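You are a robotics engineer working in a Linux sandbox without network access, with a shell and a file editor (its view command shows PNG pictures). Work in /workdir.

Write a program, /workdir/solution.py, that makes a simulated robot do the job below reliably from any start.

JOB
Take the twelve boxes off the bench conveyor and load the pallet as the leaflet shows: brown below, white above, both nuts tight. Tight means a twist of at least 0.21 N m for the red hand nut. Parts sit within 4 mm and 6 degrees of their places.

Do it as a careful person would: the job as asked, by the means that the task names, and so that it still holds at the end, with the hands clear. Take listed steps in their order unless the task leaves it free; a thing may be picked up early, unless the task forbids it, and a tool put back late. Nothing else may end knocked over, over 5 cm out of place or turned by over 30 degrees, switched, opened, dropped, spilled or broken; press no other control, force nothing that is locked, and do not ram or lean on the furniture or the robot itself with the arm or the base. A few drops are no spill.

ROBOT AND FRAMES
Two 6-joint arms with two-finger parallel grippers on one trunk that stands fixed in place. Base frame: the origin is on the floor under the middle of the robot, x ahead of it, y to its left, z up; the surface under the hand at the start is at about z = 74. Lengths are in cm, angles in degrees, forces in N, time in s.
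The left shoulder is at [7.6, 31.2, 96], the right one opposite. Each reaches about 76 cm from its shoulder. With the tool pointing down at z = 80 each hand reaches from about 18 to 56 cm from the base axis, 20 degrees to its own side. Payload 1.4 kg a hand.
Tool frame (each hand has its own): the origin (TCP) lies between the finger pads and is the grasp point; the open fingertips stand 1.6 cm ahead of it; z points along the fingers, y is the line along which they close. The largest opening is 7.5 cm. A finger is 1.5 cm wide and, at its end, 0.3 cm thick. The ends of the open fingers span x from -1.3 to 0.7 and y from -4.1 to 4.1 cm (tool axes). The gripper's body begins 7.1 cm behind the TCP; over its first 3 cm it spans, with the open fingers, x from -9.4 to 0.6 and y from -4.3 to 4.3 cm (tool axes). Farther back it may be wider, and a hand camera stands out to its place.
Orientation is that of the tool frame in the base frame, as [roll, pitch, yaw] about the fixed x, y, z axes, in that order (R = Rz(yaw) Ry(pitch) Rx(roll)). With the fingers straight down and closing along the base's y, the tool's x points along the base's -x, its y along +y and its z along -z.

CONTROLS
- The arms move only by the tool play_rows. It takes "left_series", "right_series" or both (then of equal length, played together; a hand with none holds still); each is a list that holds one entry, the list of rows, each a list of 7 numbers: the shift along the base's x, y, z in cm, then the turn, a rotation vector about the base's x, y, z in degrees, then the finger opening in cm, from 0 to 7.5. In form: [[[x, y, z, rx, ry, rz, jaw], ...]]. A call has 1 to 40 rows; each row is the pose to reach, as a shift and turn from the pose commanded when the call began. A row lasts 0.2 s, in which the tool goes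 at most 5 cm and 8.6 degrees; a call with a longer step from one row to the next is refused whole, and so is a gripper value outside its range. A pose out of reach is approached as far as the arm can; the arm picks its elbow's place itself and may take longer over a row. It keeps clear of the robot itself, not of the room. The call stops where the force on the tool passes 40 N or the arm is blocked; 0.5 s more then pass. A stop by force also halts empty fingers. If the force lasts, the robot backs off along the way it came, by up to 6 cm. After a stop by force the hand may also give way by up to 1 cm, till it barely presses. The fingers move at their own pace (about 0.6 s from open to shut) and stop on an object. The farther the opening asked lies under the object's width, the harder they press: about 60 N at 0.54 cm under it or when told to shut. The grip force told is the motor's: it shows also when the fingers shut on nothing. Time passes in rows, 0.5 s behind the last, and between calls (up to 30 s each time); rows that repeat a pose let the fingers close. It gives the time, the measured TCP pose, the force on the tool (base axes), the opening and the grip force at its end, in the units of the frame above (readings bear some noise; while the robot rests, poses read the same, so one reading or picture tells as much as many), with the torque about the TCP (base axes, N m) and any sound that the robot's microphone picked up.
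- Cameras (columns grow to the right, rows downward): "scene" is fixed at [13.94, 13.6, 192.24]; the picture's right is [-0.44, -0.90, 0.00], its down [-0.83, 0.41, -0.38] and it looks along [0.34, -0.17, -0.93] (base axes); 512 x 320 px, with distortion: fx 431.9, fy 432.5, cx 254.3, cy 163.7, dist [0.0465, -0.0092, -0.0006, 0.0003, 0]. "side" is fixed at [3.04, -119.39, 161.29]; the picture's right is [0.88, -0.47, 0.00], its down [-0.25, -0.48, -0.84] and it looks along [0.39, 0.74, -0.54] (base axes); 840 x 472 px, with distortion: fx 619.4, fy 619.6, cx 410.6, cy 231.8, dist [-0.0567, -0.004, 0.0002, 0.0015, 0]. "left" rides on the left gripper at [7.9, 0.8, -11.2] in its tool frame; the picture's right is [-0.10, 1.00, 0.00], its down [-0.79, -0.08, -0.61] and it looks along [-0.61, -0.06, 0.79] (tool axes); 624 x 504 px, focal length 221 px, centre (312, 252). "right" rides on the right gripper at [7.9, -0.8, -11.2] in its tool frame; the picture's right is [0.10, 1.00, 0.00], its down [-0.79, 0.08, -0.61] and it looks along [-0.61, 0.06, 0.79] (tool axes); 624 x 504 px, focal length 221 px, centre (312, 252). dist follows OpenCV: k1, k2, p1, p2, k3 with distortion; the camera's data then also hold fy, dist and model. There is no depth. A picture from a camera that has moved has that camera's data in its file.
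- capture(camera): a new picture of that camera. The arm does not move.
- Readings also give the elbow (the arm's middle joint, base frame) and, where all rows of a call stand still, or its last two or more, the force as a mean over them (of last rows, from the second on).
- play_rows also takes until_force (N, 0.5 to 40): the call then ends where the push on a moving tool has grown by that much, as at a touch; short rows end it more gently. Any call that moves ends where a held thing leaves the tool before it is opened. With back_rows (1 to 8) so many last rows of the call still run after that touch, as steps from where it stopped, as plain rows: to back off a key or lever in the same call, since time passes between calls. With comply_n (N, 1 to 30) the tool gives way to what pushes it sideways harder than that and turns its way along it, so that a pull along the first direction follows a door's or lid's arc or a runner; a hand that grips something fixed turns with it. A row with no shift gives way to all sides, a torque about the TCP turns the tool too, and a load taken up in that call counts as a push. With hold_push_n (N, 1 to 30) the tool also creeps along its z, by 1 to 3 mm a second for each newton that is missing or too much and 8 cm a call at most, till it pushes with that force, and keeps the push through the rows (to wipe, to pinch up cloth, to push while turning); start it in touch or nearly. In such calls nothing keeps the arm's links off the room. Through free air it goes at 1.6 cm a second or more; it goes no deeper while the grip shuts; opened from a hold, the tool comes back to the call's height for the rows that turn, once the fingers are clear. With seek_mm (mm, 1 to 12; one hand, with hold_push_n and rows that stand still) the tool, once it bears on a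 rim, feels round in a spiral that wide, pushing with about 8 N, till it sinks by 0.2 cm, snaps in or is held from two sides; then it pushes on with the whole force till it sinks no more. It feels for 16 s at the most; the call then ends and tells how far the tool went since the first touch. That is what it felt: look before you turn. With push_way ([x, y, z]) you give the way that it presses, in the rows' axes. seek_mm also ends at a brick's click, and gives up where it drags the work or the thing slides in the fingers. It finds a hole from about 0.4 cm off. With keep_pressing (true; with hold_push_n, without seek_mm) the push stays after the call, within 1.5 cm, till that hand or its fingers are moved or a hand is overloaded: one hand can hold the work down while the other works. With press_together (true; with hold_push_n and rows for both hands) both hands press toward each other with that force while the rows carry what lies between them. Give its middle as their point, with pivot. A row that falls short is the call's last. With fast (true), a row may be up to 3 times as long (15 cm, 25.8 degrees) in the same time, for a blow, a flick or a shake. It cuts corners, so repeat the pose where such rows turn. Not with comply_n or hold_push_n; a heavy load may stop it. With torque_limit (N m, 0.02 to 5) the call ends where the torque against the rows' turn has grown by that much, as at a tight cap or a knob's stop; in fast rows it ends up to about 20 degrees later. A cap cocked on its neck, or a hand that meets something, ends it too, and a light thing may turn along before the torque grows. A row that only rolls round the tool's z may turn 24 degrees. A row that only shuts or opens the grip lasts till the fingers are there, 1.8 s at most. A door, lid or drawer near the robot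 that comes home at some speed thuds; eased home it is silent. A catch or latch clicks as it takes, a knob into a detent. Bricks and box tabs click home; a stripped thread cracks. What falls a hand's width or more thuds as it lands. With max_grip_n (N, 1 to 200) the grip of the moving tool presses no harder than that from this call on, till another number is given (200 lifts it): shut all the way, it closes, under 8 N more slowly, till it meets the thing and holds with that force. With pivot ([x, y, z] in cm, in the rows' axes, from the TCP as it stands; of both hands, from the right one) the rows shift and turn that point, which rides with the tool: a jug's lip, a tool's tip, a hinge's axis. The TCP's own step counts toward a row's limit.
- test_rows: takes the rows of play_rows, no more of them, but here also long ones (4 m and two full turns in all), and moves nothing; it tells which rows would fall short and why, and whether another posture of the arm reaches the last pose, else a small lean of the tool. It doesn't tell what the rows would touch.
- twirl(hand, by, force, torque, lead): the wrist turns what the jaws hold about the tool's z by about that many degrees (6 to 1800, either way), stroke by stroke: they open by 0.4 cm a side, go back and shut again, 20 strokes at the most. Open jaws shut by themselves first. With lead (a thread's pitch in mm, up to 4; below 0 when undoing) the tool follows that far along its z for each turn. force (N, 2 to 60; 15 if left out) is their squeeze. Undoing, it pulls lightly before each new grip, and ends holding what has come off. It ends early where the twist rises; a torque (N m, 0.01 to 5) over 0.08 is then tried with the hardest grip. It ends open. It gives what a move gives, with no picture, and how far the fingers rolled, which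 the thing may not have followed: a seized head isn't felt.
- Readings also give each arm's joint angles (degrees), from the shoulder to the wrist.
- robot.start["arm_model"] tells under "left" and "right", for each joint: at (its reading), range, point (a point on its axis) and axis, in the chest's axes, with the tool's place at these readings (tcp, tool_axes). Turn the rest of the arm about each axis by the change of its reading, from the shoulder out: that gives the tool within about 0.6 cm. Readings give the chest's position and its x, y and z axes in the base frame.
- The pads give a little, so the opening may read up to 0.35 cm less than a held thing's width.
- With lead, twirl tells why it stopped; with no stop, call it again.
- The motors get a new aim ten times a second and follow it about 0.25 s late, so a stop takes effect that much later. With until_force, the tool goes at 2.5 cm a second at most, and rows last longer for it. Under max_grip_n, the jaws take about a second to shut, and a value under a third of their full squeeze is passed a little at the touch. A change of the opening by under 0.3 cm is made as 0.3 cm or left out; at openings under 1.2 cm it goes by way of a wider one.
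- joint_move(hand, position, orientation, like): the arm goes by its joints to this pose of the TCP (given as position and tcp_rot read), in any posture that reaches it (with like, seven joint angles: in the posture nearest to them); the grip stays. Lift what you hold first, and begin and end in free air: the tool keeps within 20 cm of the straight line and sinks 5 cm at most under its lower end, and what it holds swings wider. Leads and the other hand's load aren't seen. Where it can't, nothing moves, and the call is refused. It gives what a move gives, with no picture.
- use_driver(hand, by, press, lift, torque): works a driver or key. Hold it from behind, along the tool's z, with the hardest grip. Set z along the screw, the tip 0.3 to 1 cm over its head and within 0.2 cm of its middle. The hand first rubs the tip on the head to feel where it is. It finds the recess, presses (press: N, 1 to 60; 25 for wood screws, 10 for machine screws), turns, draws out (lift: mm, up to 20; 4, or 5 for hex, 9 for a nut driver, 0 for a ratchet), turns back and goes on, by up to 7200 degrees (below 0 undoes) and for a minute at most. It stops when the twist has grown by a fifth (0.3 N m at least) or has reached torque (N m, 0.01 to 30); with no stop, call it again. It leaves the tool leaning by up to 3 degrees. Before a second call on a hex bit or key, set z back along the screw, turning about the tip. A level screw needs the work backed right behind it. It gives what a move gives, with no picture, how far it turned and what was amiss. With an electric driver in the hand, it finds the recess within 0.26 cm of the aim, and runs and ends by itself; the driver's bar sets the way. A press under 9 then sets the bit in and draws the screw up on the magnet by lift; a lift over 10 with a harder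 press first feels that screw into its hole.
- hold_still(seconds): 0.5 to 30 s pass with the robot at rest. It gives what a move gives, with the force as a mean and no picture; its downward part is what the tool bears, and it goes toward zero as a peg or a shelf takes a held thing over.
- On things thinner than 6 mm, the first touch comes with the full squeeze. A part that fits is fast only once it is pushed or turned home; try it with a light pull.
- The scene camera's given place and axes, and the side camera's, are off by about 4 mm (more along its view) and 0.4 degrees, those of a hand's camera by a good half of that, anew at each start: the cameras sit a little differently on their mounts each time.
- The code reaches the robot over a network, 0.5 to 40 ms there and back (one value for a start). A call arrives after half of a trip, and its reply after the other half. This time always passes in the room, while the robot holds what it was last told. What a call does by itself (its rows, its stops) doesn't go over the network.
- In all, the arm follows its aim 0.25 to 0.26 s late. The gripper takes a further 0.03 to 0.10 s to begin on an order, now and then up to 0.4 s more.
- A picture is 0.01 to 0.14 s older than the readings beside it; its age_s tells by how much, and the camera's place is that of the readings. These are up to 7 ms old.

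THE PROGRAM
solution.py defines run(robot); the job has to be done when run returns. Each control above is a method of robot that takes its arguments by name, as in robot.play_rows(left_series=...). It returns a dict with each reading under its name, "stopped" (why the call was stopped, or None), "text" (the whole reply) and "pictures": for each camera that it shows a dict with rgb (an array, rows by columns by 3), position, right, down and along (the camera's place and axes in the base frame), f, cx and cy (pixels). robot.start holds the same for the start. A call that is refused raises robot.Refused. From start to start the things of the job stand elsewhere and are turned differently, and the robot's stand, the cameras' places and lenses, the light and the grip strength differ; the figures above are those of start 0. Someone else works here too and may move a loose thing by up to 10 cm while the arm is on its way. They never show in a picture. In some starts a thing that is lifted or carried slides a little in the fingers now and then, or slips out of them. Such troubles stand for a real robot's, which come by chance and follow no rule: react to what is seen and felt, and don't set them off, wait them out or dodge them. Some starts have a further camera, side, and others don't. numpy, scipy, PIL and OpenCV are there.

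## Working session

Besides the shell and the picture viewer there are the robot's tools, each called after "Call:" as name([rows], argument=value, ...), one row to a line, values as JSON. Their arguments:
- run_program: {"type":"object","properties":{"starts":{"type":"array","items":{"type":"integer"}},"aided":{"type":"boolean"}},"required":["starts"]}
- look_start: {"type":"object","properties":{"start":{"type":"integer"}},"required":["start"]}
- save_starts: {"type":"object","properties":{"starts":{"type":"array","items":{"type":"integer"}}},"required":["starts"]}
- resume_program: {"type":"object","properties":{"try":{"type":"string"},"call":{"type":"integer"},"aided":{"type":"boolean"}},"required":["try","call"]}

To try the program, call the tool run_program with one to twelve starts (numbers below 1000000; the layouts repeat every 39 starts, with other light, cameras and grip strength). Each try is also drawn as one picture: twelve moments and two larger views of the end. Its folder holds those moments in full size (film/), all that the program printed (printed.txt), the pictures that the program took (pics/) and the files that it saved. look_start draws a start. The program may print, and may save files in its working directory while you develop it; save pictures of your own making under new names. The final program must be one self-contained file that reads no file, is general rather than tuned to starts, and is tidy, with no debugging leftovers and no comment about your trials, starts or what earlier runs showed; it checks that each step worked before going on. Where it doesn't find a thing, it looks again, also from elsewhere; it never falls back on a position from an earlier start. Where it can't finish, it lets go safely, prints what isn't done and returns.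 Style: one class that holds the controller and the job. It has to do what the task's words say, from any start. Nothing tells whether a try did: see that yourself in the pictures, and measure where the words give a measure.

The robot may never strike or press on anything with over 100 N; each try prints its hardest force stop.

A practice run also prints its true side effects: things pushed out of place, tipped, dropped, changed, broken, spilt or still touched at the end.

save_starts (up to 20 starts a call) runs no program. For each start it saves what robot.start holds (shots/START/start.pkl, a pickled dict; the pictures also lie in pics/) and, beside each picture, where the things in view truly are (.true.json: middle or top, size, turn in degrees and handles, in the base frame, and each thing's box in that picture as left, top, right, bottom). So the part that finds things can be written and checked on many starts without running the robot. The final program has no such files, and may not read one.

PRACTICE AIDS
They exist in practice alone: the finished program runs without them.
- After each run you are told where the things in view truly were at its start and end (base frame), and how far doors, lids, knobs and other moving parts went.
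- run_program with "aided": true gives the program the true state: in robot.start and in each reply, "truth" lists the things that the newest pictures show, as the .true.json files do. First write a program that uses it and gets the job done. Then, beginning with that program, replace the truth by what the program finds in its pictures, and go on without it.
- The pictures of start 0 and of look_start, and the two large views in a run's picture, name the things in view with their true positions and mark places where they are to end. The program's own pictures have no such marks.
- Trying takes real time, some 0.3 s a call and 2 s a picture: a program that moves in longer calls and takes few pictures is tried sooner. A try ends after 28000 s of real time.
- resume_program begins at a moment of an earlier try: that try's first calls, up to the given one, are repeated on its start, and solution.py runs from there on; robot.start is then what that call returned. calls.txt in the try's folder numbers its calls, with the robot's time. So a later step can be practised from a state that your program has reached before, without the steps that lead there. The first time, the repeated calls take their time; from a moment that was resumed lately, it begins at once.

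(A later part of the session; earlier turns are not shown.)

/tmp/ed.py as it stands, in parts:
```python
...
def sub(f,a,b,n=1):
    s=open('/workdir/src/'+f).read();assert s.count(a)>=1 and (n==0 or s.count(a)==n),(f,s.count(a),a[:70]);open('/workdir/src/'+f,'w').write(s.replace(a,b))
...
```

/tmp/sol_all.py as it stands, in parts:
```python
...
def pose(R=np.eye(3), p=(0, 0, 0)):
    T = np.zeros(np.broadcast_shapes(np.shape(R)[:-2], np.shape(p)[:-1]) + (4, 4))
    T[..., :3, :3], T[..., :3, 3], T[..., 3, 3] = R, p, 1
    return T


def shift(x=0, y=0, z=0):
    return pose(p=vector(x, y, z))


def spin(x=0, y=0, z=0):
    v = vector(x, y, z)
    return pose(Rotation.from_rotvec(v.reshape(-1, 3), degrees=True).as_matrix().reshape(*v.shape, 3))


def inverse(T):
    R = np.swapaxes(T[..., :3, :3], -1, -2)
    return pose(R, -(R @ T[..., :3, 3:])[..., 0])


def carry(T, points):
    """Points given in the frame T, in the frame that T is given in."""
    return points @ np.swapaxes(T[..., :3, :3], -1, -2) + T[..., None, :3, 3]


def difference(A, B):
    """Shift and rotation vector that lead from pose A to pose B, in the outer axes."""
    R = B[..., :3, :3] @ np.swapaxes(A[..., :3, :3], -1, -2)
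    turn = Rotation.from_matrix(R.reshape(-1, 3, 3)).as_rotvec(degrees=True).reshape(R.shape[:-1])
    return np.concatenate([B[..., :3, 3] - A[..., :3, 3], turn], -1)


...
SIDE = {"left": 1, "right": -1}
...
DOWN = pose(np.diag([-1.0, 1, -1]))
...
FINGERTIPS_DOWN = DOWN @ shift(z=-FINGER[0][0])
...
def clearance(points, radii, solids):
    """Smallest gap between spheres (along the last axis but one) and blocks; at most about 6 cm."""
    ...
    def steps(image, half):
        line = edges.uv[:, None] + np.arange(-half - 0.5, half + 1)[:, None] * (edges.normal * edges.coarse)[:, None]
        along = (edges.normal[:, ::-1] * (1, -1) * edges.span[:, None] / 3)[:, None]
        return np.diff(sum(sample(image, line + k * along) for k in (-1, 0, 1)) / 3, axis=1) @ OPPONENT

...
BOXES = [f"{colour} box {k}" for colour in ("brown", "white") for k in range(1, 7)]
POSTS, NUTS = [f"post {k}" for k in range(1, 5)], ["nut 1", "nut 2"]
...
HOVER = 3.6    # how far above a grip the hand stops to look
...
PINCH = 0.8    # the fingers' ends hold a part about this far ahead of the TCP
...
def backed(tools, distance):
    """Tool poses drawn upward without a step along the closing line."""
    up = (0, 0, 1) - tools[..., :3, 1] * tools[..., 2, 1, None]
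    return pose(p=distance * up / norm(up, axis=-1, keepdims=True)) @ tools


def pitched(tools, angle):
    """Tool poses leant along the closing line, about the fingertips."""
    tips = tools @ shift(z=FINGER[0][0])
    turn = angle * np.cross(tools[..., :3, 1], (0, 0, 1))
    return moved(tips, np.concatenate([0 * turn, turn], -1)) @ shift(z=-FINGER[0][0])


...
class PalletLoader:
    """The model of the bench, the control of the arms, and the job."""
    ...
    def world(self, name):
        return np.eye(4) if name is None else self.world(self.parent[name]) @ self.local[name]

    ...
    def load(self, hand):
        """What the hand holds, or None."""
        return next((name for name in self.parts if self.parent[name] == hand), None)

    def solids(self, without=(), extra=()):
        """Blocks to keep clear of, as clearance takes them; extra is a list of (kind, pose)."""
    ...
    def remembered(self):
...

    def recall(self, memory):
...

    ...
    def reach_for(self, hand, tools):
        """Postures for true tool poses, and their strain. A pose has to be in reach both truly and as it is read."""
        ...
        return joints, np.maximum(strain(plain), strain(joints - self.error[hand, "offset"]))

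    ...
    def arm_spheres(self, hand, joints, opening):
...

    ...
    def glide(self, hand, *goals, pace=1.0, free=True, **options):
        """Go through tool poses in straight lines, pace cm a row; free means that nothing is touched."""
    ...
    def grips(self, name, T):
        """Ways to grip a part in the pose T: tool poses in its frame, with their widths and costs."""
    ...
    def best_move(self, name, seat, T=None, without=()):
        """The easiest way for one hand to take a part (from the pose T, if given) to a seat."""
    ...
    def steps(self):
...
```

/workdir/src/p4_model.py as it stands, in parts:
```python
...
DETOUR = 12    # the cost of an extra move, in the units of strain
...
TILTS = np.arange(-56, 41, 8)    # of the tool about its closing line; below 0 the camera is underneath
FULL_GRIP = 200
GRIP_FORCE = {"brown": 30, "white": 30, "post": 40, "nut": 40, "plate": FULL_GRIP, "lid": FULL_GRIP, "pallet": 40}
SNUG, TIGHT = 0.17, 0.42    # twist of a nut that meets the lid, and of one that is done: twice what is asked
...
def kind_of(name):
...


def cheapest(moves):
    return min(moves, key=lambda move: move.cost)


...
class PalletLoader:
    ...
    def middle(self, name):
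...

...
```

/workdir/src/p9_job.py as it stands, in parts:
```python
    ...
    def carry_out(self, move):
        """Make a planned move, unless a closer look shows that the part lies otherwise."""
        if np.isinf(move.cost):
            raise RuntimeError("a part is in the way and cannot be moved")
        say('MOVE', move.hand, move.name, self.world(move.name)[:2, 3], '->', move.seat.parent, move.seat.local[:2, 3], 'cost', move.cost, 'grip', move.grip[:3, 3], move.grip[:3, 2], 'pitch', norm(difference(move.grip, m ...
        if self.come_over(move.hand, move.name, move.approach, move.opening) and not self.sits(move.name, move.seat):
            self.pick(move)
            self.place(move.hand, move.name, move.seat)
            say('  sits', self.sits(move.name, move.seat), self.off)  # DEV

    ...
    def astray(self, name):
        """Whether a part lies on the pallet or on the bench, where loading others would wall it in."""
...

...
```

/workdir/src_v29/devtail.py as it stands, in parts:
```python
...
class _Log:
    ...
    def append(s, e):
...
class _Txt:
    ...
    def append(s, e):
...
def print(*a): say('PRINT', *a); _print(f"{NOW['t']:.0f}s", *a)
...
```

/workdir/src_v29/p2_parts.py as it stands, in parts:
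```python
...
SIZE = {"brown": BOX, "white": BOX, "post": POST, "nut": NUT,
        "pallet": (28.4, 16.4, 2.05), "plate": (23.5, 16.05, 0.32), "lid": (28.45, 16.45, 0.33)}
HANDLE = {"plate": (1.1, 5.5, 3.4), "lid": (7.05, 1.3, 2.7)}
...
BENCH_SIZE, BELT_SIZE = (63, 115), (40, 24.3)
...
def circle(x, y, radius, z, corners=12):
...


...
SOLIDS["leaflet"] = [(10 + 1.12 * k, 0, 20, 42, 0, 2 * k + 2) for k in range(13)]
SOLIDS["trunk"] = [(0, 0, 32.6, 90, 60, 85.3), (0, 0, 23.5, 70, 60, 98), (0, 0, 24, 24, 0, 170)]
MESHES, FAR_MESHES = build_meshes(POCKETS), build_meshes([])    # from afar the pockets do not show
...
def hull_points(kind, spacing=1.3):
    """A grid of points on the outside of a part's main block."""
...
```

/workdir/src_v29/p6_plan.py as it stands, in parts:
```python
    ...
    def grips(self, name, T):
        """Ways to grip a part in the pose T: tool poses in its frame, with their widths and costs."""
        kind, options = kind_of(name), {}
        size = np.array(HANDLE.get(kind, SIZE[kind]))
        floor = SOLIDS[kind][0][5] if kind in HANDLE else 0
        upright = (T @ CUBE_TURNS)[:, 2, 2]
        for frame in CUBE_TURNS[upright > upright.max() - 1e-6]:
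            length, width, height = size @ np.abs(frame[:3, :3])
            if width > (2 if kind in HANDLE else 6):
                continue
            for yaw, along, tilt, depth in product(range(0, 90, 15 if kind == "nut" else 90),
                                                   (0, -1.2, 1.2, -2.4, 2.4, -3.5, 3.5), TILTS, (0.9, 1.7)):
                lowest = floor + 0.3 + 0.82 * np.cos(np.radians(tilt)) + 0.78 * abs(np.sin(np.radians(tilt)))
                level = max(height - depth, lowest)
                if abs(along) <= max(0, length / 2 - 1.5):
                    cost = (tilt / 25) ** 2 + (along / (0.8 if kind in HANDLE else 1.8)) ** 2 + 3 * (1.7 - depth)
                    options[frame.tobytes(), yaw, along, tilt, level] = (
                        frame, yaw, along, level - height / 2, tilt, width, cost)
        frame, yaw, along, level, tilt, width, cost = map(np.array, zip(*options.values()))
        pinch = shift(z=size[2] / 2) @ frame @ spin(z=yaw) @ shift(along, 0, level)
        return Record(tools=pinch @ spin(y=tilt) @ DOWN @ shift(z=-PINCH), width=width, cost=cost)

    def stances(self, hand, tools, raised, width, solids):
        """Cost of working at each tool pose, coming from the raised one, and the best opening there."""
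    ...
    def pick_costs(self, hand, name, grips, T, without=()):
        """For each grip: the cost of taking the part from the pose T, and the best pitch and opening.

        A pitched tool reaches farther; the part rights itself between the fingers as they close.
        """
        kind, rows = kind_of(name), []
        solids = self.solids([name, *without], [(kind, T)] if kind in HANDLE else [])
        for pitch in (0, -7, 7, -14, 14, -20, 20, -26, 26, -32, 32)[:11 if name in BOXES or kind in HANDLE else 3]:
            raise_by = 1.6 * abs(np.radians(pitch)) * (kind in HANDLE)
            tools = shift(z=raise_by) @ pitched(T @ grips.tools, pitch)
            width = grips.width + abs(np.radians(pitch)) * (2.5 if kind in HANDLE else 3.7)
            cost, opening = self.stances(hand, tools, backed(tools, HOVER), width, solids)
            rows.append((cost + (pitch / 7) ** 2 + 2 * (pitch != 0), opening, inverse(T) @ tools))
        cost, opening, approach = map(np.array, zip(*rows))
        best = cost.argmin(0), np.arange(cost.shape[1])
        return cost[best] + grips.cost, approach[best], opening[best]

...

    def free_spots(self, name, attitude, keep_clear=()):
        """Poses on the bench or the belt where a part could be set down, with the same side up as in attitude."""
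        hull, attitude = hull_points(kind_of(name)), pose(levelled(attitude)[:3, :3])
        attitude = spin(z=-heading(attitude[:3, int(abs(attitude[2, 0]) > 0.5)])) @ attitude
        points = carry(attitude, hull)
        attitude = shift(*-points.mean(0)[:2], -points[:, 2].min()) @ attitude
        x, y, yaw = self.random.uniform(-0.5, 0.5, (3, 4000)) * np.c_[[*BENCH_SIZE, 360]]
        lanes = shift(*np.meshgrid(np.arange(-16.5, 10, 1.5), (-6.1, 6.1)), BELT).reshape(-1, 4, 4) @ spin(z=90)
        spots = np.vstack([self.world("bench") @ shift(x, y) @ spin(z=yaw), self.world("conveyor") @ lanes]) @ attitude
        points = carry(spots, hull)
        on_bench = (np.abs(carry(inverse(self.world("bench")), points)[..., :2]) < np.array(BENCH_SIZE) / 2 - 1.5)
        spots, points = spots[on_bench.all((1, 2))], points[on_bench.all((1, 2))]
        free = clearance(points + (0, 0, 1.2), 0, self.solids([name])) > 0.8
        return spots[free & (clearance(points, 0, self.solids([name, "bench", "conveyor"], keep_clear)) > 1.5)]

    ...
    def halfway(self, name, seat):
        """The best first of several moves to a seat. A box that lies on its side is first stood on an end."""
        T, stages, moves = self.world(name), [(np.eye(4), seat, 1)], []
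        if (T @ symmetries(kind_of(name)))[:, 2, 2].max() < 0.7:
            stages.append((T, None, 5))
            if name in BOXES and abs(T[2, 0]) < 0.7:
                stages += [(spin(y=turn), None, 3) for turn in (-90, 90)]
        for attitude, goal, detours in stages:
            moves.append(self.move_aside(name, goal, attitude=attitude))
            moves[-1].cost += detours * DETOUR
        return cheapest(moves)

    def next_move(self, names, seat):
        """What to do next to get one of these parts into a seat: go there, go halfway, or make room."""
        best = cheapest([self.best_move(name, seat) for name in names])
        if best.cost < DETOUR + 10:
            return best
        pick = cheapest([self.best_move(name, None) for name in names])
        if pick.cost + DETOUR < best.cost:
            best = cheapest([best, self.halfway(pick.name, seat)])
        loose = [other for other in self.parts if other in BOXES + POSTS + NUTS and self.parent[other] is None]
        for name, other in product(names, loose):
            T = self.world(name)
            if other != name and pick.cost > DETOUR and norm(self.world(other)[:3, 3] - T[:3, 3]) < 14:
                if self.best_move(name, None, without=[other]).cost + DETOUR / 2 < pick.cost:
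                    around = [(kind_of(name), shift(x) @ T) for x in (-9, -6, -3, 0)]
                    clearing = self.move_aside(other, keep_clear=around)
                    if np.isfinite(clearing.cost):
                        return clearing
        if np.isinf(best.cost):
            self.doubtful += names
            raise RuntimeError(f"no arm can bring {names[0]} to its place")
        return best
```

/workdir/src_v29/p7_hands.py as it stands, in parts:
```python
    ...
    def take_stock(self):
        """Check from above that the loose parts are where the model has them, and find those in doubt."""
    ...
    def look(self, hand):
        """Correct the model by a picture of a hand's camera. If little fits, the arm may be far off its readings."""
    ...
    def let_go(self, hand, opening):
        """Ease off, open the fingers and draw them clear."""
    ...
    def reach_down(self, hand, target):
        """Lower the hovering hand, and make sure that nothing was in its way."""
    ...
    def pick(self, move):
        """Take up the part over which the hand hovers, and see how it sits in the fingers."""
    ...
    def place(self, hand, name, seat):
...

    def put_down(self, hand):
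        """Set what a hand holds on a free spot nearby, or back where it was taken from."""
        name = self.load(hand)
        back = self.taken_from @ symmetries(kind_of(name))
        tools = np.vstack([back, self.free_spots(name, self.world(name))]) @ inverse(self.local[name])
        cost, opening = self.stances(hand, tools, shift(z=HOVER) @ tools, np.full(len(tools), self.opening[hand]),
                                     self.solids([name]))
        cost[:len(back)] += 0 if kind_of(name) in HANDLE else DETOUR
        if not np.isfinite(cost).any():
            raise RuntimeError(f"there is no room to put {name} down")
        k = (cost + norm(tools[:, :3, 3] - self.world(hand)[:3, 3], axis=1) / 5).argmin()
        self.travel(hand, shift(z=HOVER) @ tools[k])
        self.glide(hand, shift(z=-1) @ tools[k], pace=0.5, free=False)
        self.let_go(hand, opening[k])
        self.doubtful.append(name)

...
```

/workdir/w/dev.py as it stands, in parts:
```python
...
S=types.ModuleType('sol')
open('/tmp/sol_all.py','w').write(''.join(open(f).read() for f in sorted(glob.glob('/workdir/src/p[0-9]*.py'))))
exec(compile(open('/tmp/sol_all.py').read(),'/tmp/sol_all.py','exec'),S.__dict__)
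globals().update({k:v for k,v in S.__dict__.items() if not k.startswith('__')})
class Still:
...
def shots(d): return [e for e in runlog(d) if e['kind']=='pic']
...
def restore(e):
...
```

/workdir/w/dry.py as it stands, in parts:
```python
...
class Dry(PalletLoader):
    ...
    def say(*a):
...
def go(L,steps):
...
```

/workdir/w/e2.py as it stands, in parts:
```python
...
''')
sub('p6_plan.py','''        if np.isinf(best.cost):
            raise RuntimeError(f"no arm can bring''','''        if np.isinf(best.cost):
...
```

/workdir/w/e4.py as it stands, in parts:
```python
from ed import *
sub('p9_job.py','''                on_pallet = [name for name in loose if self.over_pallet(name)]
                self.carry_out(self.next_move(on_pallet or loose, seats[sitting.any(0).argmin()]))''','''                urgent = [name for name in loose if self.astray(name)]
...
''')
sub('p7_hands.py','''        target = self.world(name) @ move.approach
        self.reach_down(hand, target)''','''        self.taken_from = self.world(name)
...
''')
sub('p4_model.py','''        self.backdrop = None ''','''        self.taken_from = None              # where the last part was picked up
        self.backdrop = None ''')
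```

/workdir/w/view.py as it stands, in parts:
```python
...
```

```bash
cd /workdir/w; export OMP_NUM_THREADS=1 OPENBLAS_NUM_THREADS=1; sed -i "s#^open('/tmp/sol_all.py','w').write(\(.*\))\$#_src=\1;open('/tmp/sol_all.py','w').write(_src)#; s#exec(compile(open('/tmp/sol_all.py').read()#exec(compile(_src#" dev.py; sed -n 5,8p dev.py; (timeout 1200 python dry.py $(seq 14 35) 37 38 > /tmp/b.txt 2>&1 &) ; cat > t69.py <<'E'
from dry import *
L=world(36);name='nut 1';T=L.world(name);print(T[:3,3],L.world('conveyor')[:3,3],L.world('rack')[:3,3])
g=L.grips(name,T)
for hand in SIDE:
  for pitch in (0,-7,7,-14,14,-20,20):
    tools=pitched(T@g.tools,pitch);both=np.stack([tools,backed(tools,HOVER)])
    j,eff=L.reach_for(hand,both);k=np.flatnonzero(np.isfinite(eff.sum(0)))
    if not len(k): print(hand,pitch,'unreachable');continue
    sp=L.arm_spheres(hand,j[:,k],3.08+.6);gap=clearance(*sp,L.solids([name]+BOXES+POSTS)).min(0);o=np.argsort(-gap)[:2]
    for i in o:
        per=np.array([clearance(sp[0][:,i,m:m+1],sp[1][m],L.solids([name]+BOXES+POSTS)).min() for m in range(len(sp[1]))]);m=per.argmin()
        print(hand,pitch,len(k),'gap',gap[i].round(2),'z',tools[k[i],:3,2],'y',tools[k[i],:3,1],j[0,k[i]].round(),'sphere',sp[0][0,i,m].round(1),sp[1][m].round(1))
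E
python t69.py
```

```text
S=types.ModuleType('sol')
_src=''.join(open(f).read() for f in sorted(glob.glob('/workdir/src/p[0-9]*.py')));open('/tmp/sol_all.py','w').write(_src)
exec(compile(_src,'/tmp/sol_all.py','exec'),S.__dict__)
globals().update({k:v for k,v in S.__dict__.items() if not k.startswith('__')})
[ 18.58 -10.89  73.9 ] [38.77  7.   73.91] [ 24.   -20.6   73.97]
left 0 166 gap -1.66 z [-0.27 -0.04 -0.96] y [-0.14  0.99 -0.  ] [-61.  56.  78.  52. -15. -69.] sphere [ 14.8  13.8 107.1] 5.0
left 0 166 gap -1.68 z [-0.25 -0.11 -0.96] y [-0.4   0.92 -0.  ] [-61.  51.  89.  42. -16. -84.] sphere [24.2 -5.5 78.3] 1.1
left -7 165 gap -0.9 z [-0.42 -0.07 -0.91] y [ 0.12  0.99 -0.12] [-59.  63.  67.  59. -23. -49.] sphere [ 16.   13.1 104.9] 5.0
left -7 165 gap -1.65 z [-0.29 -0.09 -0.95] y [ 0.12  0.99 -0.12] [-61.  57.  77.  50. -17. -53.] sphere [ 14.9  13.7 106.9] 5.0
left 7 163 gap -1.39 z [-0.29 -0.08 -0.95] y [-0.62  0.78  0.12] [-60.  51.  89.  45. -17. -99.] sphere [22.9 -4.6 78.6] 1.1
left 7 163 gap -1.53 z [-0.42  0.05 -0.91] y [-0.14  0.98  0.12] [-60.  67.  60.  69. -20. -67.] sphere [ 13.1  17.8 101.2] 5.0
left -14 158 gap -0.97 z [-0.43 -0.17 -0.89] y [ 0.11  0.96 -0.24] [-58.  59.  76.  50. -27. -47.] sphere [28.  -7.6 79.3] 2.0
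left -14 158 gap -1.07 z [-0.3  -0.2  -0.93] y [ 0.11  0.96 -0.24] [-60.  53.  86.  40. -21. -52.] sphere [ 14.9  14.7 108. ] 5.0
left 14 157 gap -1.21 z [-0.36  0.01 -0.93] y [-0.6   0.76  0.24] [-60.  57.  78.  57. -18. -99.] sphere [ 15.3  13.9 106.9] 5.0
left 14 157 gap -1.54 z [-0.34  0.1  -0.93] y [-0.38  0.89  0.24] [-61.  63.  65.  67. -15. -85.] sphere [ 15.5  12.7 104.8] 5.0
left -20 136 gap -1.01 z [-0.38 -0.21 -0.9 ] y [ 0.35  0.87 -0.34] [-59.  57.  79.  45. -25. -35.] sphere [ 15.4  14.1 106.9] 5.0
left -20 136 gap -1.07 z [-0.49 -0.14 -0.86] y [ 0.35  0.87 -0.34] [-58.  65.  66.  58. -30. -30.] sphere [ 13.3  18.1 101.6] 5.0
left 20 133 gap -1.2 z [-0.42  0.08 -0.9 ] y [-0.58  0.74  0.34] [-60.  63.  67.  67. -19. -98.] sphere [23.6 -5.4 79. ] 1.1
left 20 133 gap -1.63 z [-0.35  0.09 -0.93] y [-0.75  0.56  0.34] [ -61.   58.   75.   62.  -16. -114.] sphere [27.9 -6.5 79. ] 1.6
right 0 178 gap 0.28 z [-0.38  0.15 -0.91] y [ 0.37  0.93 -0.  ] [ 33.  33. 130.  32.  19.  53.] sphere [ 24.7 -16.2  77.4] 1.1
right 0 178 gap -0.02 z [-0.4   0.05 -0.91] y [ 0.12  0.99 -0.  ] [ 37.  36. 123.  38.  16.  41.] sphere [ 22.4 -13.6  76.5] 0.5
right -7 177 gap 0.14 z [-0.42  0.04 -0.91] y [ 0.37  0.92 -0.12] [ 35.  36. 125.  39.  16.  56.] sphere [19.4 -9.1 74.2] 0.1
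right -7 177 gap 0.1 z [-0.26  0.14 -0.95] y [ 0.78  0.62 -0.12] [ 34.  24. 141.  23.  15.  86.] sphere [20.2 -9.8 74.2] 0.1
right 7 177 gap -0.14 z [-0.34  0.25 -0.91] y [0.37 0.92 0.12] [ 31.  30. 135.  24.  23.  49.] sphere [ 24.6 -16.5  77. ] 1.1
right 7 177 gap -0.19 z [-0.39  0.16 -0.91] y [0.12 0.99 0.12] [ 34.  34. 128.  33.  20.  37.] sphere [ 22.4 -13.8  76.2] 0.5
right -14 171 gap -0.05 z [-0.57  0.   -0.82] y [ 0.36  0.9  -0.24] [ 34.  45. 115.  50.  19.  55.] sphere [19.2 -9.1 74. ] 0.1
right -14 171 gap -0.09 z [-0.46 -0.06 -0.89] y [ 0.36  0.9  -0.24] [ 37.  40. 119.  46.  13.  59.] sphere [19.3 -9.1 74. ] 0.1
right 14 168 gap -0.18 z [-0.59  0.48 -0.65] y [-0.76 -0.6   0.24] [ 32.  31. 133.  37.  46. -99.] sphere [20.  -9.7 73.9] 0.1
right 14 168 gap -0.19 z [-0.42  0.51 -0.74] y [-0.89 -0.38  0.24] [ 35.  22. 143.  19.  42. -75.] sphere [17.5 -9.  86. ] 1.6
right -20 158 gap -0.33 z [-0.36  0.22 -0.9 ] y [ 0.93  0.14 -0.34] [ 30.  25. 143.  24.  22. 112.] sphere [ 20.4 -10.8  73.8] 0.1
right -20 158 gap -0.34 z [-0.42 -0.1  -0.9 ] y [ 0.56  0.75 -0.34] [ 38.  37. 122.  45.  10.  76.] sphere [19.8 -9.5 73.8] 0.1
right 20 156 gap -0.28 z [-0.37  0.36 -0.86] y [0.11 0.93 0.34] [ 29.  32. 134.  23.  29.  29.] sphere [ 18.4 -12.7  73.8] 0.1
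right 20 156 gap -0.36 z [-0.64  0.44 -0.63] y [-0.74 -0.58  0.34] [ 32.  35. 127.  43.  46. -98.] sphere [19.9 -9.8 73.7] 0.1
```

```bash
cd /workdir/w; export OMP_NUM_THREADS=1 OPENBLAS_NUM_THREADS=1; cat > t70.py <<'E'
from dry import *
L=world(36);name='nut 1';T=L.world(name);st=L.steps()
for k in range(1,7):
    go(L,st[k:k+1]);m=L.best_move(name,None);print(st[k][0],m.cost,m.hand,(T@m.approach)[:3,2],(T@m.approach)[:3,0],m.opening)
pickle.dump(L.remembered(),open('/tmp/m36.pkl','wb'))
g=L.grips(name,T)
for hand in ['right']:
  for pitch in (0,-7,7,-14,14,-20,20):
    tools=pitched(T@g.tools,pitch);both=np.stack([tools,backed(tools,HOVER)])
    j,eff=L.reach_for(hand,both);k=np.flatnonzero(np.isfinite(eff.sum(0)))
    sp=L.arm_spheres(hand,j[:,k],3.08+.6);gap=clearance(*sp,L.solids([name])).min(0);o=np.argsort(-gap)[:3]
    for i in o:
        per=np.array([clearance(sp[0][:,i,m:m+1],sp[1][m],L.solids([name])).min() for m in range(len(sp[1]))]);m=per.argmin()
        print(hand,pitch,len(k),'gap',gap[i].round(2),'z',tools[k[i],:3,2],'x',tools[k[i],:3,0],j[0,k[i]].round(),'sphere',sp[0][0,i,m].round(1),sp[1][m].round(1))
E
python t70.py
```

```text
bring the pallet within reach inf left [-0.65 -0.52 -0.56] [ 0.44  0.34 -0.83] 0.0
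load the brown boxes inf left [-0.65 -0.52 -0.56] [ 0.44  0.34 -0.83] 0.0
lay the plate on inf left [-0.65 -0.52 -0.56] [ 0.44  0.34 -0.83] 0.0
load the white boxes inf left [-0.65 -0.52 -0.56] [ 0.44  0.34 -0.83] 0.0
set the corner posts inf left [-0.65 -0.52 -0.56] [ 0.44  0.34 -0.83] 0.0
lay the lid on inf left [-0.65 -0.52 -0.56] [ 0.44  0.34 -0.83] 0.0
right 0 178 gap -0.36 z [-0.17  0.21 -0.96] x [-0.6   0.76  0.27] [ 34.  20. 148.  14.  16.  85.] sphere [ 17.9 -15.   82.9] 2.0
right 0 178 gap -1.0 z [-0.16  0.37 -0.91] x [-0.36  0.84  0.4 ] [ 28.  20. 156.   2.  24.  95.] sphere [ 17.3 -15.7  82.5] 2.0
right 0 178 gap -1.11 z [-0.09  0.11 -0.99] x [-0.61  0.78  0.14] [ 40.  17. 148.  15.   8.  91.] sphere [13.8 -6.2 89. ] 2.9
right -7 177 gap -0.18 z [-0.18  0.03 -0.98] x [-0.6   0.79  0.14] [ 39.  21. 141.  24.   8.  91.] sphere [ 18.1 -13.5  83.5] 2.0
right -7 177 gap -0.44 z [-0.22  0.2  -0.95] x [-0.35  0.9   0.27] [ 33.  20. 148.  16.  17. 100.] sphere [ 17.8 -14.3  83.2] 2.0
right -7 177 gap -0.66 z [-0.26  0.33 -0.91] x [-0.32  0.86  0.4 ] [ 27.  24. 149.  13.  24.  94.] sphere [ 29.4 -17.9  88.8] 5.0
right 7 177 gap -0.75 z [-0.16  0.39 -0.91] x [-0.61  0.69  0.4 ] [ 27.  22. 153.   3.  25.  78.] sphere [ 17.5 -15.5  80.7] 1.6
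right 7 177 gap -0.9 z [-0.18  0.01 -0.98] x [-0.77 -0.63  0.14] [ 48.  29. 128.  30.   8.   9.] sphere [21.2 -6.4 78.5] 0.7
right 7 177 gap -0.91 z [-0.1   0.07 -0.99] x [-0.6 -0.8  0. ] [ 52.  24. 134.  22.   7.  -2.] sphere [17.3 -9.2 83.5] 2.0
right -14 171 gap -0.22 z [-0.27  0.24 -0.93] x [-0.07  0.96  0.26] [ 31.  21. 149.  17.  20. 114.] sphere [ 18.  -13.8  83.4] 2.0
right -14 171 gap -0.32 z [-0.22 -0.1  -0.97] x [-0.4   0.92 -0.  ] [ 43.  24. 136.  33.   4. 109.] sphere [17.5 -2.1 87.6] 2.9
right -14 171 gap -0.54 z [-0.28  0.37 -0.89] x [-0.04  0.92  0.39] [ 26.  23. 152.  10.  27. 109.] sphere [ 22.9 -18.   76.6] 1.1
right 14 168 gap -0.2 z [-0.28  0.49 -0.82] x [-0.   -0.86 -0.51] [ 39.  17. 148.   9.  34. -53.] sphere [ 18.1 -14.8  83.1] 2.0
right 14 168 gap -0.22 z [-0.28  0.61 -0.75] x [-0.04 -0.78 -0.62] [ 34.  17. 152.   3.  41. -56.] sphere [ 18.  -15.8  82.5] 2.0
right 14 168 gap -0.48 z [-0.28  0.37 -0.89] x [ 0.04 -0.92 -0.39] [ 44.  18. 143.  15.  27. -51.] sphere [17.4 -6.1 85. ] 1.6
right -20 158 gap -0.69 z [-0.31 -0.19 -0.93] x [-0.77  0.63  0.13] [ 43.  34. 123.  44.   4.  80.] sphere [31.3 -6.7 88.8] 5.0
right -20 158 gap -0.74 z [-0.38 -0.21 -0.9 ] x [-0.86  0.44  0.26] [ 42.  39. 116.  49.   6.  66.] sphere [22.5 -6.9 79.9] 1.6
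right -20 158 gap -0.93 z [-0.2  -0.28 -0.94] x [-0.8  0.6 -0. ] [ 47.  33. 123.  44.  -2.  84.] sphere [14.1 -2.7 87.3] 2.9
right 20 156 gap -0.38 z [-0.23  0.56 -0.8 ] x [-0.28 -0.82 -0.5 ] [ 36.  17. 151.   2.  36. -38.] sphere [ 20.3 -11.3  73.7] 0.1
right 20 156 gap -0.38 z [-0.36  0.48 -0.8 ] x [-0.06 -0.87 -0.5 ] [ 37.  21. 142.  17.  37. -56.] sphere [ 20.4 -10.8  73.7] 0.1
right 20 156 gap -0.39 z [-0.26  0.44 -0.86] x [-0.24 -0.89 -0.38] [ 40.  19. 144.  12.  30. -38.] sphere [ 20.3 -11.4  73.7] 0.1
```

```bash
cd /workdir/w; export OMP_NUM_THREADS=1 OPENBLAS_NUM_THREADS=1; f=$(ls ../runs/*/tests.pkl); echo $f; cat > t71.py <<'E'
from dev import *
import re
out=pickle.load(open(sys.argv[1],'rb'))
L=PalletLoader(Still(pickle.load(open('/workdir/shots/0/start.pkl','rb'))))
R=[]
for q,g,t in out:
    sp=L.arm_spheres('right',q,5);so=L.solids()
    per=np.array([[clearance(sp[0][m:m+1],sp[1][m],[s]) for s in so] for m in range(len(sp[1]))]);m,b=np.unravel_index(per.argmin(),per.shape)
    R.append((per.min(),b,round(sp[1][m],1),"body" in t,q[2]))
R=np.array(R)
for b in range(3):
  for r in np.unique(R[:,2]):
    k=(R[:,1]==b)&(R[:,2]==r)&(R[:,0]<2)
    if k.sum()>1: print(b,r,'refused',np.sort(R[k&(R[:,3]==1),0]).round(1)[-14:],'ok',np.sort(R[k&(R[:,3]==0),0]).round(1)[:12])
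E
python t71.py $(echo $f | awk '{print $NF}'); cat /tmp/b.txt | python -c "
import sys,re
for l in sys.stdin:
    w=l.split();print(w[0],*[x for x in w[1:] if not re.fullmatch(r'[bwpl].[LR]1?\d',x)])"
```

```text
../runs/021_start4/tests.pkl
0 0.1 refused [-1.7 -1.4 -1.1 -1.   0.2] ok [0.9]
0 0.2 refused [-1.1 -0.6  0.6  0.8  0.9] ok [1.3 1.6]
0 0.4 refused [-1.4 -0.1] ok [-1.3  2. ]
0 1.1 refused [-2.  -1.1  0.9] ok []
0 1.6 refused [-1.  -1.  -0.9 -0.9 -0.7 -0.6 -0.3 -0.   0.   0.2  0.2  0.5  0.5  0.6] ok [-0.8  0.6  0.7  0.8  1.1  1.9]
0 1.8 refused [] ok [1.3 1.4]
0 2.0 refused [-1.8 -1.8 -1.4 -1.  -0.4 -0.4] ok [-0.3  1.   1.4  1.8  2.   2. ]
0 2.7 refused [-3.1] ok [-0.]
0 2.9 refused [-3.7 -3.4 -2.9 -2.9 -2.6 -2.5 -2.3 -1.8 -1.6 -1.5 -1.5 -1.3 -1.2  0.6] ok [-0.8 -0.8 -0.7 -0.7 -0.7 -0.6 -0.5 -0.3 -0.1 -0.   0.1  0.2]
0 4.4 refused [-2.1] ok [-1.3 -0.4  0.4  0.8  0.9  1.1]
0 5.0 refused [] ok [-0.2  0.8]
1 1.6 refused [-4.8 -0.1] ok [-0.6]
1 2.0 refused [-4.5 -2.8 -0.1  0.5] ok []
1 2.9 refused [-4.3 -3.6 -3.3 -3.2 -2.4 -2.4 -2.3 -2.2 -2.  -1.6 -1.6 -1.4 -1.2 -0.9] ok [-6.3 -4.1 -4.  -3.  -2.7 -2.6 -2.2 -2.1 -2.1 -1.3 -0.5  0.2]
1 4.4 refused [-1.7] ok [-1.9  0.3  0.5  1.6  1.8]
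1 5.0 refused [-1.5] ok [-0.6]
2 2.9 refused [] ok [-1.2  0.5  0.7  0.9]
2 5.0 refused [-1.1 -0.8] ok [-1.1 -1.1 -0.7 -0.6 -0.6 -0.4 -0.4 -0.2  0.1  0.5  0.6  0.7]
14 n1~R15 n2~R12 HR-6:3 b1L20 b2~L24 b6L20 w3~L9 b3~L38 w2~L20 w6L26 n1R6 n2R5 SR17/90/t28 SR7/180/t4 HR7:13 (47s)
```

```bash
cd /workdir/w; export OMP_NUM_THREADS=1 OPENBLAS_NUM_THREADS=1; cat > t72.py <<'E'
from dry import *
L=world(36);name='nut 1';T=L.world(name)
for loaded in (0,1):
 if loaded: L.recall(pickle.load(open('/tmp/m36.pkl','rb')))
 g=L.grips(name,T);so=L.solids([name]);trunk=so[-3:];rest=L.solids([name,'bench'])[:-3]
 for hand in ['right']:
  for pitch,s in product((0,-7,7,-14,14),(0,-1,1,-1.8,1.8)):
    tools=pose(p=s*(T@g.tools)[:,:3,1])@pitched(T@g.tools,pitch);both=np.stack([tools,backed(tools,HOVER)])
    j,eff=L.reach_for(hand,both);k=np.flatnonzero(np.isfinite(eff.sum(0)))
    sp=L.arm_spheres(hand,j[:,k],3.08+.6+2*abs(s));a,b=clearance(*sp,trunk).min(0),clearance(*sp,rest).min(0);i=np.minimum(a-.6,b).argmax()
    if min(a[i]-.6,b[i])>-.4: print(loaded,hand,pitch,s,'trunk',a[i].round(2),'rest',b[i].round(2),'z',tools[k[i],:3,2],'x',tools[k[i],:3,0],j[0,k[i]].round())
E
python t72.py
```

```text
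(no output)
```

```bash
cd /workdir/w; export OMP_NUM_THREADS=1 OPENBLAS_NUM_THREADS=1; cat > t72.py <<'E'
from dry import *
L=world(36);name='nut 1';T=L.world(name);rng=np.random.default_rng(0)
for state in ('start','loaded','nolid'):
  if state!='start': L.recall(pickle.load(open('/tmp/m36.pkl','rb')))
  wo=[name]+['lid']*(state=='nolid');trunk=L.solids()[-3:];rest=L.solids(wo)[:-3];hand='right'
  for smax in (0,1.8):
    P=rng.uniform((0,-56,-25,-smax,.8),(360,40,25,smax,1.9),(6000,5))
    for it in range(5):
        yaw,tilt,pitch,s,lev=P.T;G=T@spin(z=yaw)@shift(0,s,lev)@spin(y=tilt)@DOWN@shift(z=-PINCH);tools=pitched(G,pitch[:,None]);both=np.stack([tools,backed(tools,HOVER)])
        j,eff=L.reach_for(hand,both);k=np.flatnonzero(np.isfinite(eff.sum(0)));a=np.zeros(len(k));b=a.copy();w=np.ceil(np.abs(s[k])*2/.6)*.6
        for x in np.unique(w):
            sp=L.arm_spheres(hand,j[:,k[w==x]],3.68+x);a[w==x],b[w==x]=clearance(*sp,trunk).min(0),clearance(*sp,rest).min(0)
        sc=np.minimum(a-.6,b);o=np.argsort(-sc)[:60];best=P[k[o]];i=o[0]
        P=np.vstack([best]+[best+rng.normal(size=best.shape)*(5,3,3,.3,.1)/(1+it) for _ in range(20)]).clip((-99,-56,-25,-smax,.8),(999,40,25,smax,1.9))
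    sp=L.arm_spheres(hand,j[:,k[i]],3.68+w[i]);per=np.array([clearance(sp[0][:,m:m+1],sp[1][m],L.solids(wo+['bench'])[:-3]).min() for m in range(len(sp[1]))])
    print(state,smax,best[0],'trunk',a[i].round(2),'rest',b[i].round(2),j[0,k[i]].round(),[(sp[0][0,m].round(1),sp[1][m].round(1),per[m].round(1)) for m in np.argsort(per)[:2]])
E
python t72.py
```

```text
start 0 [114.9  -36.05  21.16   0.     1.9 ] trunk -0.59 rest -1.19 [  45.   38.  116.   58.   28. -109.] [(array([ 23.3, -11.2,  82.6]), np.float64(2.0), np.float64(-1.2)), (array([ 22.4, -12.9,  83.4]), np.float64(2.0), np.float64(-1.2))]
start 1.8 [110.14 -35.91  20.47  -0.54   1.61] trunk -0.64 rest -1.23 [  44.   37.  117.   55.   30. -105.] [(array([21.1, -3.5, 85. ]), np.float64(2.0), np.float64(-1.2)), (array([21.3, -4. , 82.6]), np.float64(1.6), np.float64(-1.2))]
loaded 0 [351.52   9.23  14.31   0.     1.9 ] trunk 0.58 rest -0.02 [ 42.  27. 130.  29.  16.  10.] [(array([30.9, -7.4, 91.2]), np.float64(5.0), np.float64(-0.0)), (array([22.1, -7.3, 79.3]), np.float64(0.7), np.float64(-0.0))]
loaded 1.8 [353.07   7.37  13.34  -0.58   1.78] trunk 0.55 rest -0.03 [ 42.  26. 132.  27.  14.   9.] [(array([21.9, -7.2, 79.5]), np.float64(0.7), np.float64(-0.0)), (array([ 22.8, -12.8,  76.5]), np.float64(0.4), np.float64(0.0))]
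nolid 0 [-10.44   9.25  16.16   0.     1.86] trunk 0.63 rest 0.07 [ 41.  27. 131.  27.  18.  11.] [(array([24.1, -6.5, 80.3]), np.float64(1.1), np.float64(0.1)), (array([31.2, -8.3, 91. ]), np.float64(5.0), np.float64(0.1))]
nolid 1.8 [350.29   8.66  15.61  -0.26   1.85] trunk 0.6 rest 0.08 [ 41.  27. 132.  27.  17.  10.] [(array([ 22.4, -12.5,  76.4]), np.float64(0.4), np.float64(0.1)), (array([22.2, -7.4, 79.4]), np.float64(0.7), np.float64(0.2))]
```

```bash
cd /workdir/w; export OMP_NUM_THREADS=1 OPENBLAS_NUM_THREADS=1; cat /tmp/b.txt | python -c "
import sys,re
for l in sys.stdin:
    w=l.split();print(w[0],*[x for x in w[1:] if not re.fullmatch(r'[bwpl].[LR]1?\d|S.*|H.*',x)])"; python - <<'E'
from ed import *
sub('p2_parts.py','(0, 0, 32.6, 90, 60, 85.3)','(0, 0, 33.6, 90, 60, 85.5)')
sub('p6_plan.py','''product(range(0, 90, 15 if kind == "nut" else 90),''','''product(np.arange(0, 90, 7.5 if kind == "nut" else 90),''')
sub('p6_plan.py','''        for pitch in (0, -7, 7, -14, 14, -20, 20, -26, 26, -32, 32)[:11 if name in BOXES or kind in HANDLE else 3]:
            raise_by = 1.6 * abs(np.radians(pitch)) * (kind in HANDLE)
            tools = shift(z=raise_by) @ pitched(T @ grips.tools, pitch)
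            width = grips.width + abs(np.radians(pitch)) * (2.5 if kind in HANDLE else 3.7)
''','''        most, rise, widening = PITCHING[kind]
        for pitch in PITCHES[np.abs(PITCHES) <= most]:
            tools = shift(z=rise * abs(np.radians(pitch))) @ pitched(T @ grips.tools, pitch)
            width = grips.width + widening * abs(np.radians(pitch))
''')
sub('p4_model.py','''FULL_GRIP = 200
''','''PITCHES = np.array([0, -7, 7, -14, 14, -20, 20, -26, 26, -32, 32])    # of the tool along its closing line
# The most pitch that a part allows, and how much higher and wider the fingers must stand for each radian of it.
PITCHING = {"brown": (32, 0, 3.7), "white": (32, 0, 3.7), "post": (20, 1, 2), "nut": (20, 1.7, 1),
            "plate": (32, 1.6, 2.5), "lid": (32, 1.6, 2.5)}
FULL_GRIP = 200
''')
sub('p6_plan.py','''    def next_move(self, names, seat):
        """What to do next to get one of these parts into a seat: go there, go halfway, or make room."""''','''    def best_drag(self, name):
        """The easiest way to draw a part, with shut fingertips pressed on its top, to where it can be gripped."""
        T, kind, drags = self.world(name), kind_of(name), [Record(cost=np.inf)]
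        size = np.array(HANDLE.get(kind, SIZE[kind]))
        top = (T @ shift(z=size[2] / 2))[:3, 3] + (0, 0, 0.5 / (np.abs(T[2, :3]) / size).max())
        yaw, lean, roll = self.random.uniform(0, (360, 65, 360), (800, 3)).T
        attitudes = spin(z=yaw) @ spin(y=lean) @ spin(z=roll) @ FINGERTIPS_DOWN
        ways = np.vstack([circle(0, 0, length, 0) for length in (3, 7)])
        gaps = clearance(carry(pose(p=np.linspace(0, ways, 5) + (0, 0, 0.8)) @ T, hull_points(kind)), 0,
                         self.solids([name]))
        for way in ways[(gaps.min(0) > gaps[0].clip(max=0.2) - 0.2) & self.on_bench(top + ways[:, None])]:
            tools, goal = pose(p=top - size.min() / 4 * way / norm(way)) @ attitudes, pose(p=way) @ T
            afterwards = self.best_move(name, None, goal).cost + norm(way) + 2 * DETOUR
            for hand in SIDE if np.isfinite(afterwards) else ():
                cost = afterwards + (lean / 25) ** 2
                for step in (np.eye(4), pose(p=way)):
                    solids = self.solids([name], [(kind, shift(z=-1) @ step @ T)])
                    cost += self.stances(hand, step @ tools, backed(step @ tools, HOVER), 0 * lean, solids)[0]
                drags.append(Record(cost=cost.min(), hand=hand, name=name, seat=Record(parent=None, local=goal),
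                                    grip=None, approach=inverse(T) @ tools[cost.argmin()], opening=0))
        return cheapest(drags)

    def next_move(self, names, seat):
        """What to do next to get one of these parts into a seat: go there, go halfway, make room, or drag it."""''')
sub('p6_plan.py','''        if np.isinf(best.cost):
            self.doubtful += names''','''        if pick.cost > 3 * DETOUR and (drag := self.best_drag(pick.name)).cost < pick.cost:
            return drag
        if np.isinf(best.cost):
            self.doubtful += names''')
sub('p6_plan.py','''        points = carry(spots, hull)
        on_bench = (np.abs(carry(inverse(self.world("bench")), points)[..., :2]) < np.array(BENCH_SIZE) / 2 - 1.5)
        spots, points = spots[on_bench.all((1, 2))], points[on_bench.all((1, 2))]
''','''        spots = spots[self.on_bench(carry(spots, hull))]
        points = carry(spots, hull)
''')
sub('p6_plan.py','''    def free_spots(self''','''    def on_bench(self, points):
        """For each set of points, whether it lies well within the bench's edges."""
        return (np.abs(carry(inverse(self.world("bench")), points)[..., :2]) < np.divide(BENCH_SIZE, 2) - 1.5).all((1, 2))

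    def free_spots(self''')
sub('p6_plan.py','''        return min(moves, key=lambda move: move.cost)''','''        return cheapest(moves)''')
sub('p7_hands.py','''    def put_down(self, hand):''','''    def drag(self, move):
        """Press on the part over which the hand hovers, draw it along, and see where it has got to."""
        way = np.array([self.world(move.name), move.seat.local]) @ move.approach
        self.doubtful.append(move.name)
        self.reach_down(move.hand, shift(z=0.4) @ way[0])
        r = self.glide(move.hand, shift(z=-1) @ way[0], pace=0.5, free=False); say('  pressed', difference(way[0], self.world(move.hand)), r[move.hand + '_wrist_force'])  # DEV
        self.glide(move.hand, *shift(z=-1) @ way, pace=0.5, free=False)
        say('  dragged', difference(way[1], self.world(move.hand)), NOW['reply'][move.hand + '_wrist_force'])  # DEV
        self.let_go(move.hand, 0)
        self.take_stock()

    def put_down(self, hand):''')
sub('p9_job.py','''            self.pick(move)
            self.place(move.hand, move.name, move.seat)
''','''            if move.grip is None:
                self.drag(move)
            else:
                self.pick(move)
                self.place(move.hand, move.name, move.seat)
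''')
sub('p9_job.py',''''grip', move.grip[:3, 3], move.grip[:3, 2], 'pitch', norm(difference(move.grip, move.approach)[3:]),''',''''grip', move.approach[:3, 3], move.approach[:3, 2], 'pitch', 'DRAG' if move.grip is None else norm(difference(move.grip, move.approach)[3:]),''')
E
cat > t73.py <<'E'
from dev import *
S.say=lambda *a:0
for d,n in (('027_start21',324),('027_start27',285),('027_start29',477)):
    e=[e for e in shots(d) if e['n']<=n][-1];L=restore(e);L.look(e['cam']) if e['cam']!='scene' else 0
    for name in [b for b in BOXES if b in L.parts and L.parent[b] is None and L.astray(b)]:
        t=time.time();m=L.best_drag(name);print(d,name,L.middle(name),L.world(name)[:3,0],L.world(name)[:3,2],'pick',L.best_move(name,None).cost,'drag',m.cost,round(time.time()-t))
        if np.isfinite(m.cost): print('   ',m.hand,m.seat.local[:3,3]-L.world(name)[:3,3],(L.world(name)@m.approach)[:3,2])
E
python t73.py; python dry.py 36
```

```text
14 n1~R15 n2~R12 b1L20 b2~L24 b6L20 w3~L9 b3~L38 w2~L20 w6L26 n1R6 n2R5 (47s)
15 n2~R12 w3~L5 b3L24 n1R4 n2R5 (52s)
16 n2~R26 b6R21 w6R23 n2R5 n1R5 (25s)
027_start21 brown box 1 [68.07 -5.16 75.8 ] [ 1.   -0.07  0.  ] [-0.07 -0.99 -0.09] pick inf drag inf 1
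027_start21 white box 1 [47.49 30.67 76.3 ] [-0.99  0.12 -0.  ] [-0.  0.  1.] pick 0.5917138142169877 drag 29.33809380032356 4
    left [-2.64  1.53  0.  ] [ 0. -0. -1.]
027_start27 brown box 1 [54.08 -2.7  75.71] [-0.16  0.99  0.02] [-0.99 -0.16  0.  ] pick inf drag inf 0
027_start29 white box 2 [58.07  1.56 76.3 ] [-1.   -0.01 -0.  ] [-0.   -0.01  1.  ] pick inf drag 48.26176295074919 2
    right [ 2.64 -1.53  0.  ] [ 0.42  0.07 -0.9 ]
36 b2R5 b6R5 b5R7 b4R7 b1~L22 b1R7 b3L7 peR5 w5R1 w2R4 w4R8 w3L7 w6R8 w1L6 p1R6 p2R6 p3R2 p4R2 ldR6 n2R5 n1R31 SR7/180/t4 SR7/180/t0 (38s)
```

```bash
cd /workdir; ls; ls src; wc -l src/p*.py; cat /tmp/b.txt | tail -40; ps aux | grep python | head
```

```text
pics
runs
shots
solution.py
solution_v32.py
src
src_v26
src_v29
start0
w
_res.py
build.sh
devtail.py
drop.py
p1_geometry.py
p2_parts.py
p3_vision.py
p4_model.py
p5_move.py
p6_plan.py
p7_hands.py
p8_pallet.py
p8a_nuts.py
p9_job.py
x1.py
x2.py
x3.py
x4.py
x5.py
x6.py
x7.py
   182 src/p1_geometry.py
   154 src/p2_parts.py
   255 src/p3_vision.py
   482 src/p4_model.py
   177 src/p5_move.py
   186 src/p6_plan.py
   296 src/p7_hands.py
    77 src/p8_pallet.py
    59 src/p8a_nuts.py
   108 src/p9_job.py
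  1976 total
14 n1~R15 n2~R12 HR-6:3 b1L20 b4R8 b5L6 b2~L24 b2R8 b6L20 w3~L9 b3~L38 b3R8 peR6 w3L14 w4R6 w1L7 w2~L20 w2R7 w5L7 w6L26 p1L8 p4R14 p2L4 p3R4 ldR11 n1R6 n2R5 SR17/90/t28 SR7/180/t4 HR7:13 (47s)
15 n2~R12 HR-4:3 b1L4 b4R8 b5L4 b2L10 b6L11 w3~L5 b3L24 peR6 w5L4 w3R7 w4L5 w1L11 w2L3 w6L15 p1L5 p4R4 p2L3 p3R3 ldR6 n1R4 n2R5 SR17/90/t32 SR8/180/t8 HL6:13 (52s)
16 n2~R26 HR-8:2 b4R7 b5R3 b1L15 b2R19 b3L18 b6R21 peR5 w4R4 w1R8 w2L9 w5R10 w3L9 w6R23 p1L7 p3R13 p2L4 p4R2 ldR6 n2R5 n1R5 SR11/135/t20 SR7/180/t0 HR8:12 (25s)
17 n1~R10 HR-6:3 b1L12 b4R5 b5L6 b2L21 b6L8 w3~L6 b3~L30 b3R6 peR5 w3L10 w4R5 w5L5 w1L18 w2L4 w6L17 p1L6 p4R3 p2L4 p3R2 ldR6 n2R4 n1R5 SR16/90/t24 SR7/180/t4 HR7:13 (41s)
18 HR-4:2 b4R6 b5R3 b6R13 b2R15 b1L8 b3~L23 b3R4 peR5 w5R3 w4R5 w1R9 w2R8 w3L6 w6R21 p1L7 p2R13 p3R6 p4R2 ldR5 n1R5 n2R4 SR12/135/t20 SR7/180/t0 HR5:13 (26s)
agent    12104  0.0  0.0   7696  3188 ?        S    13:32   0:00 timeout 1200 python dry.py 14 15 16 17 18 19 20 21 22 23 24 25 26 27 28 29 30 31 32 33 34 35 37 38
agent    12221  0.0  0.0   4320  2584 ?        S    13:36   0:00 grep python
```

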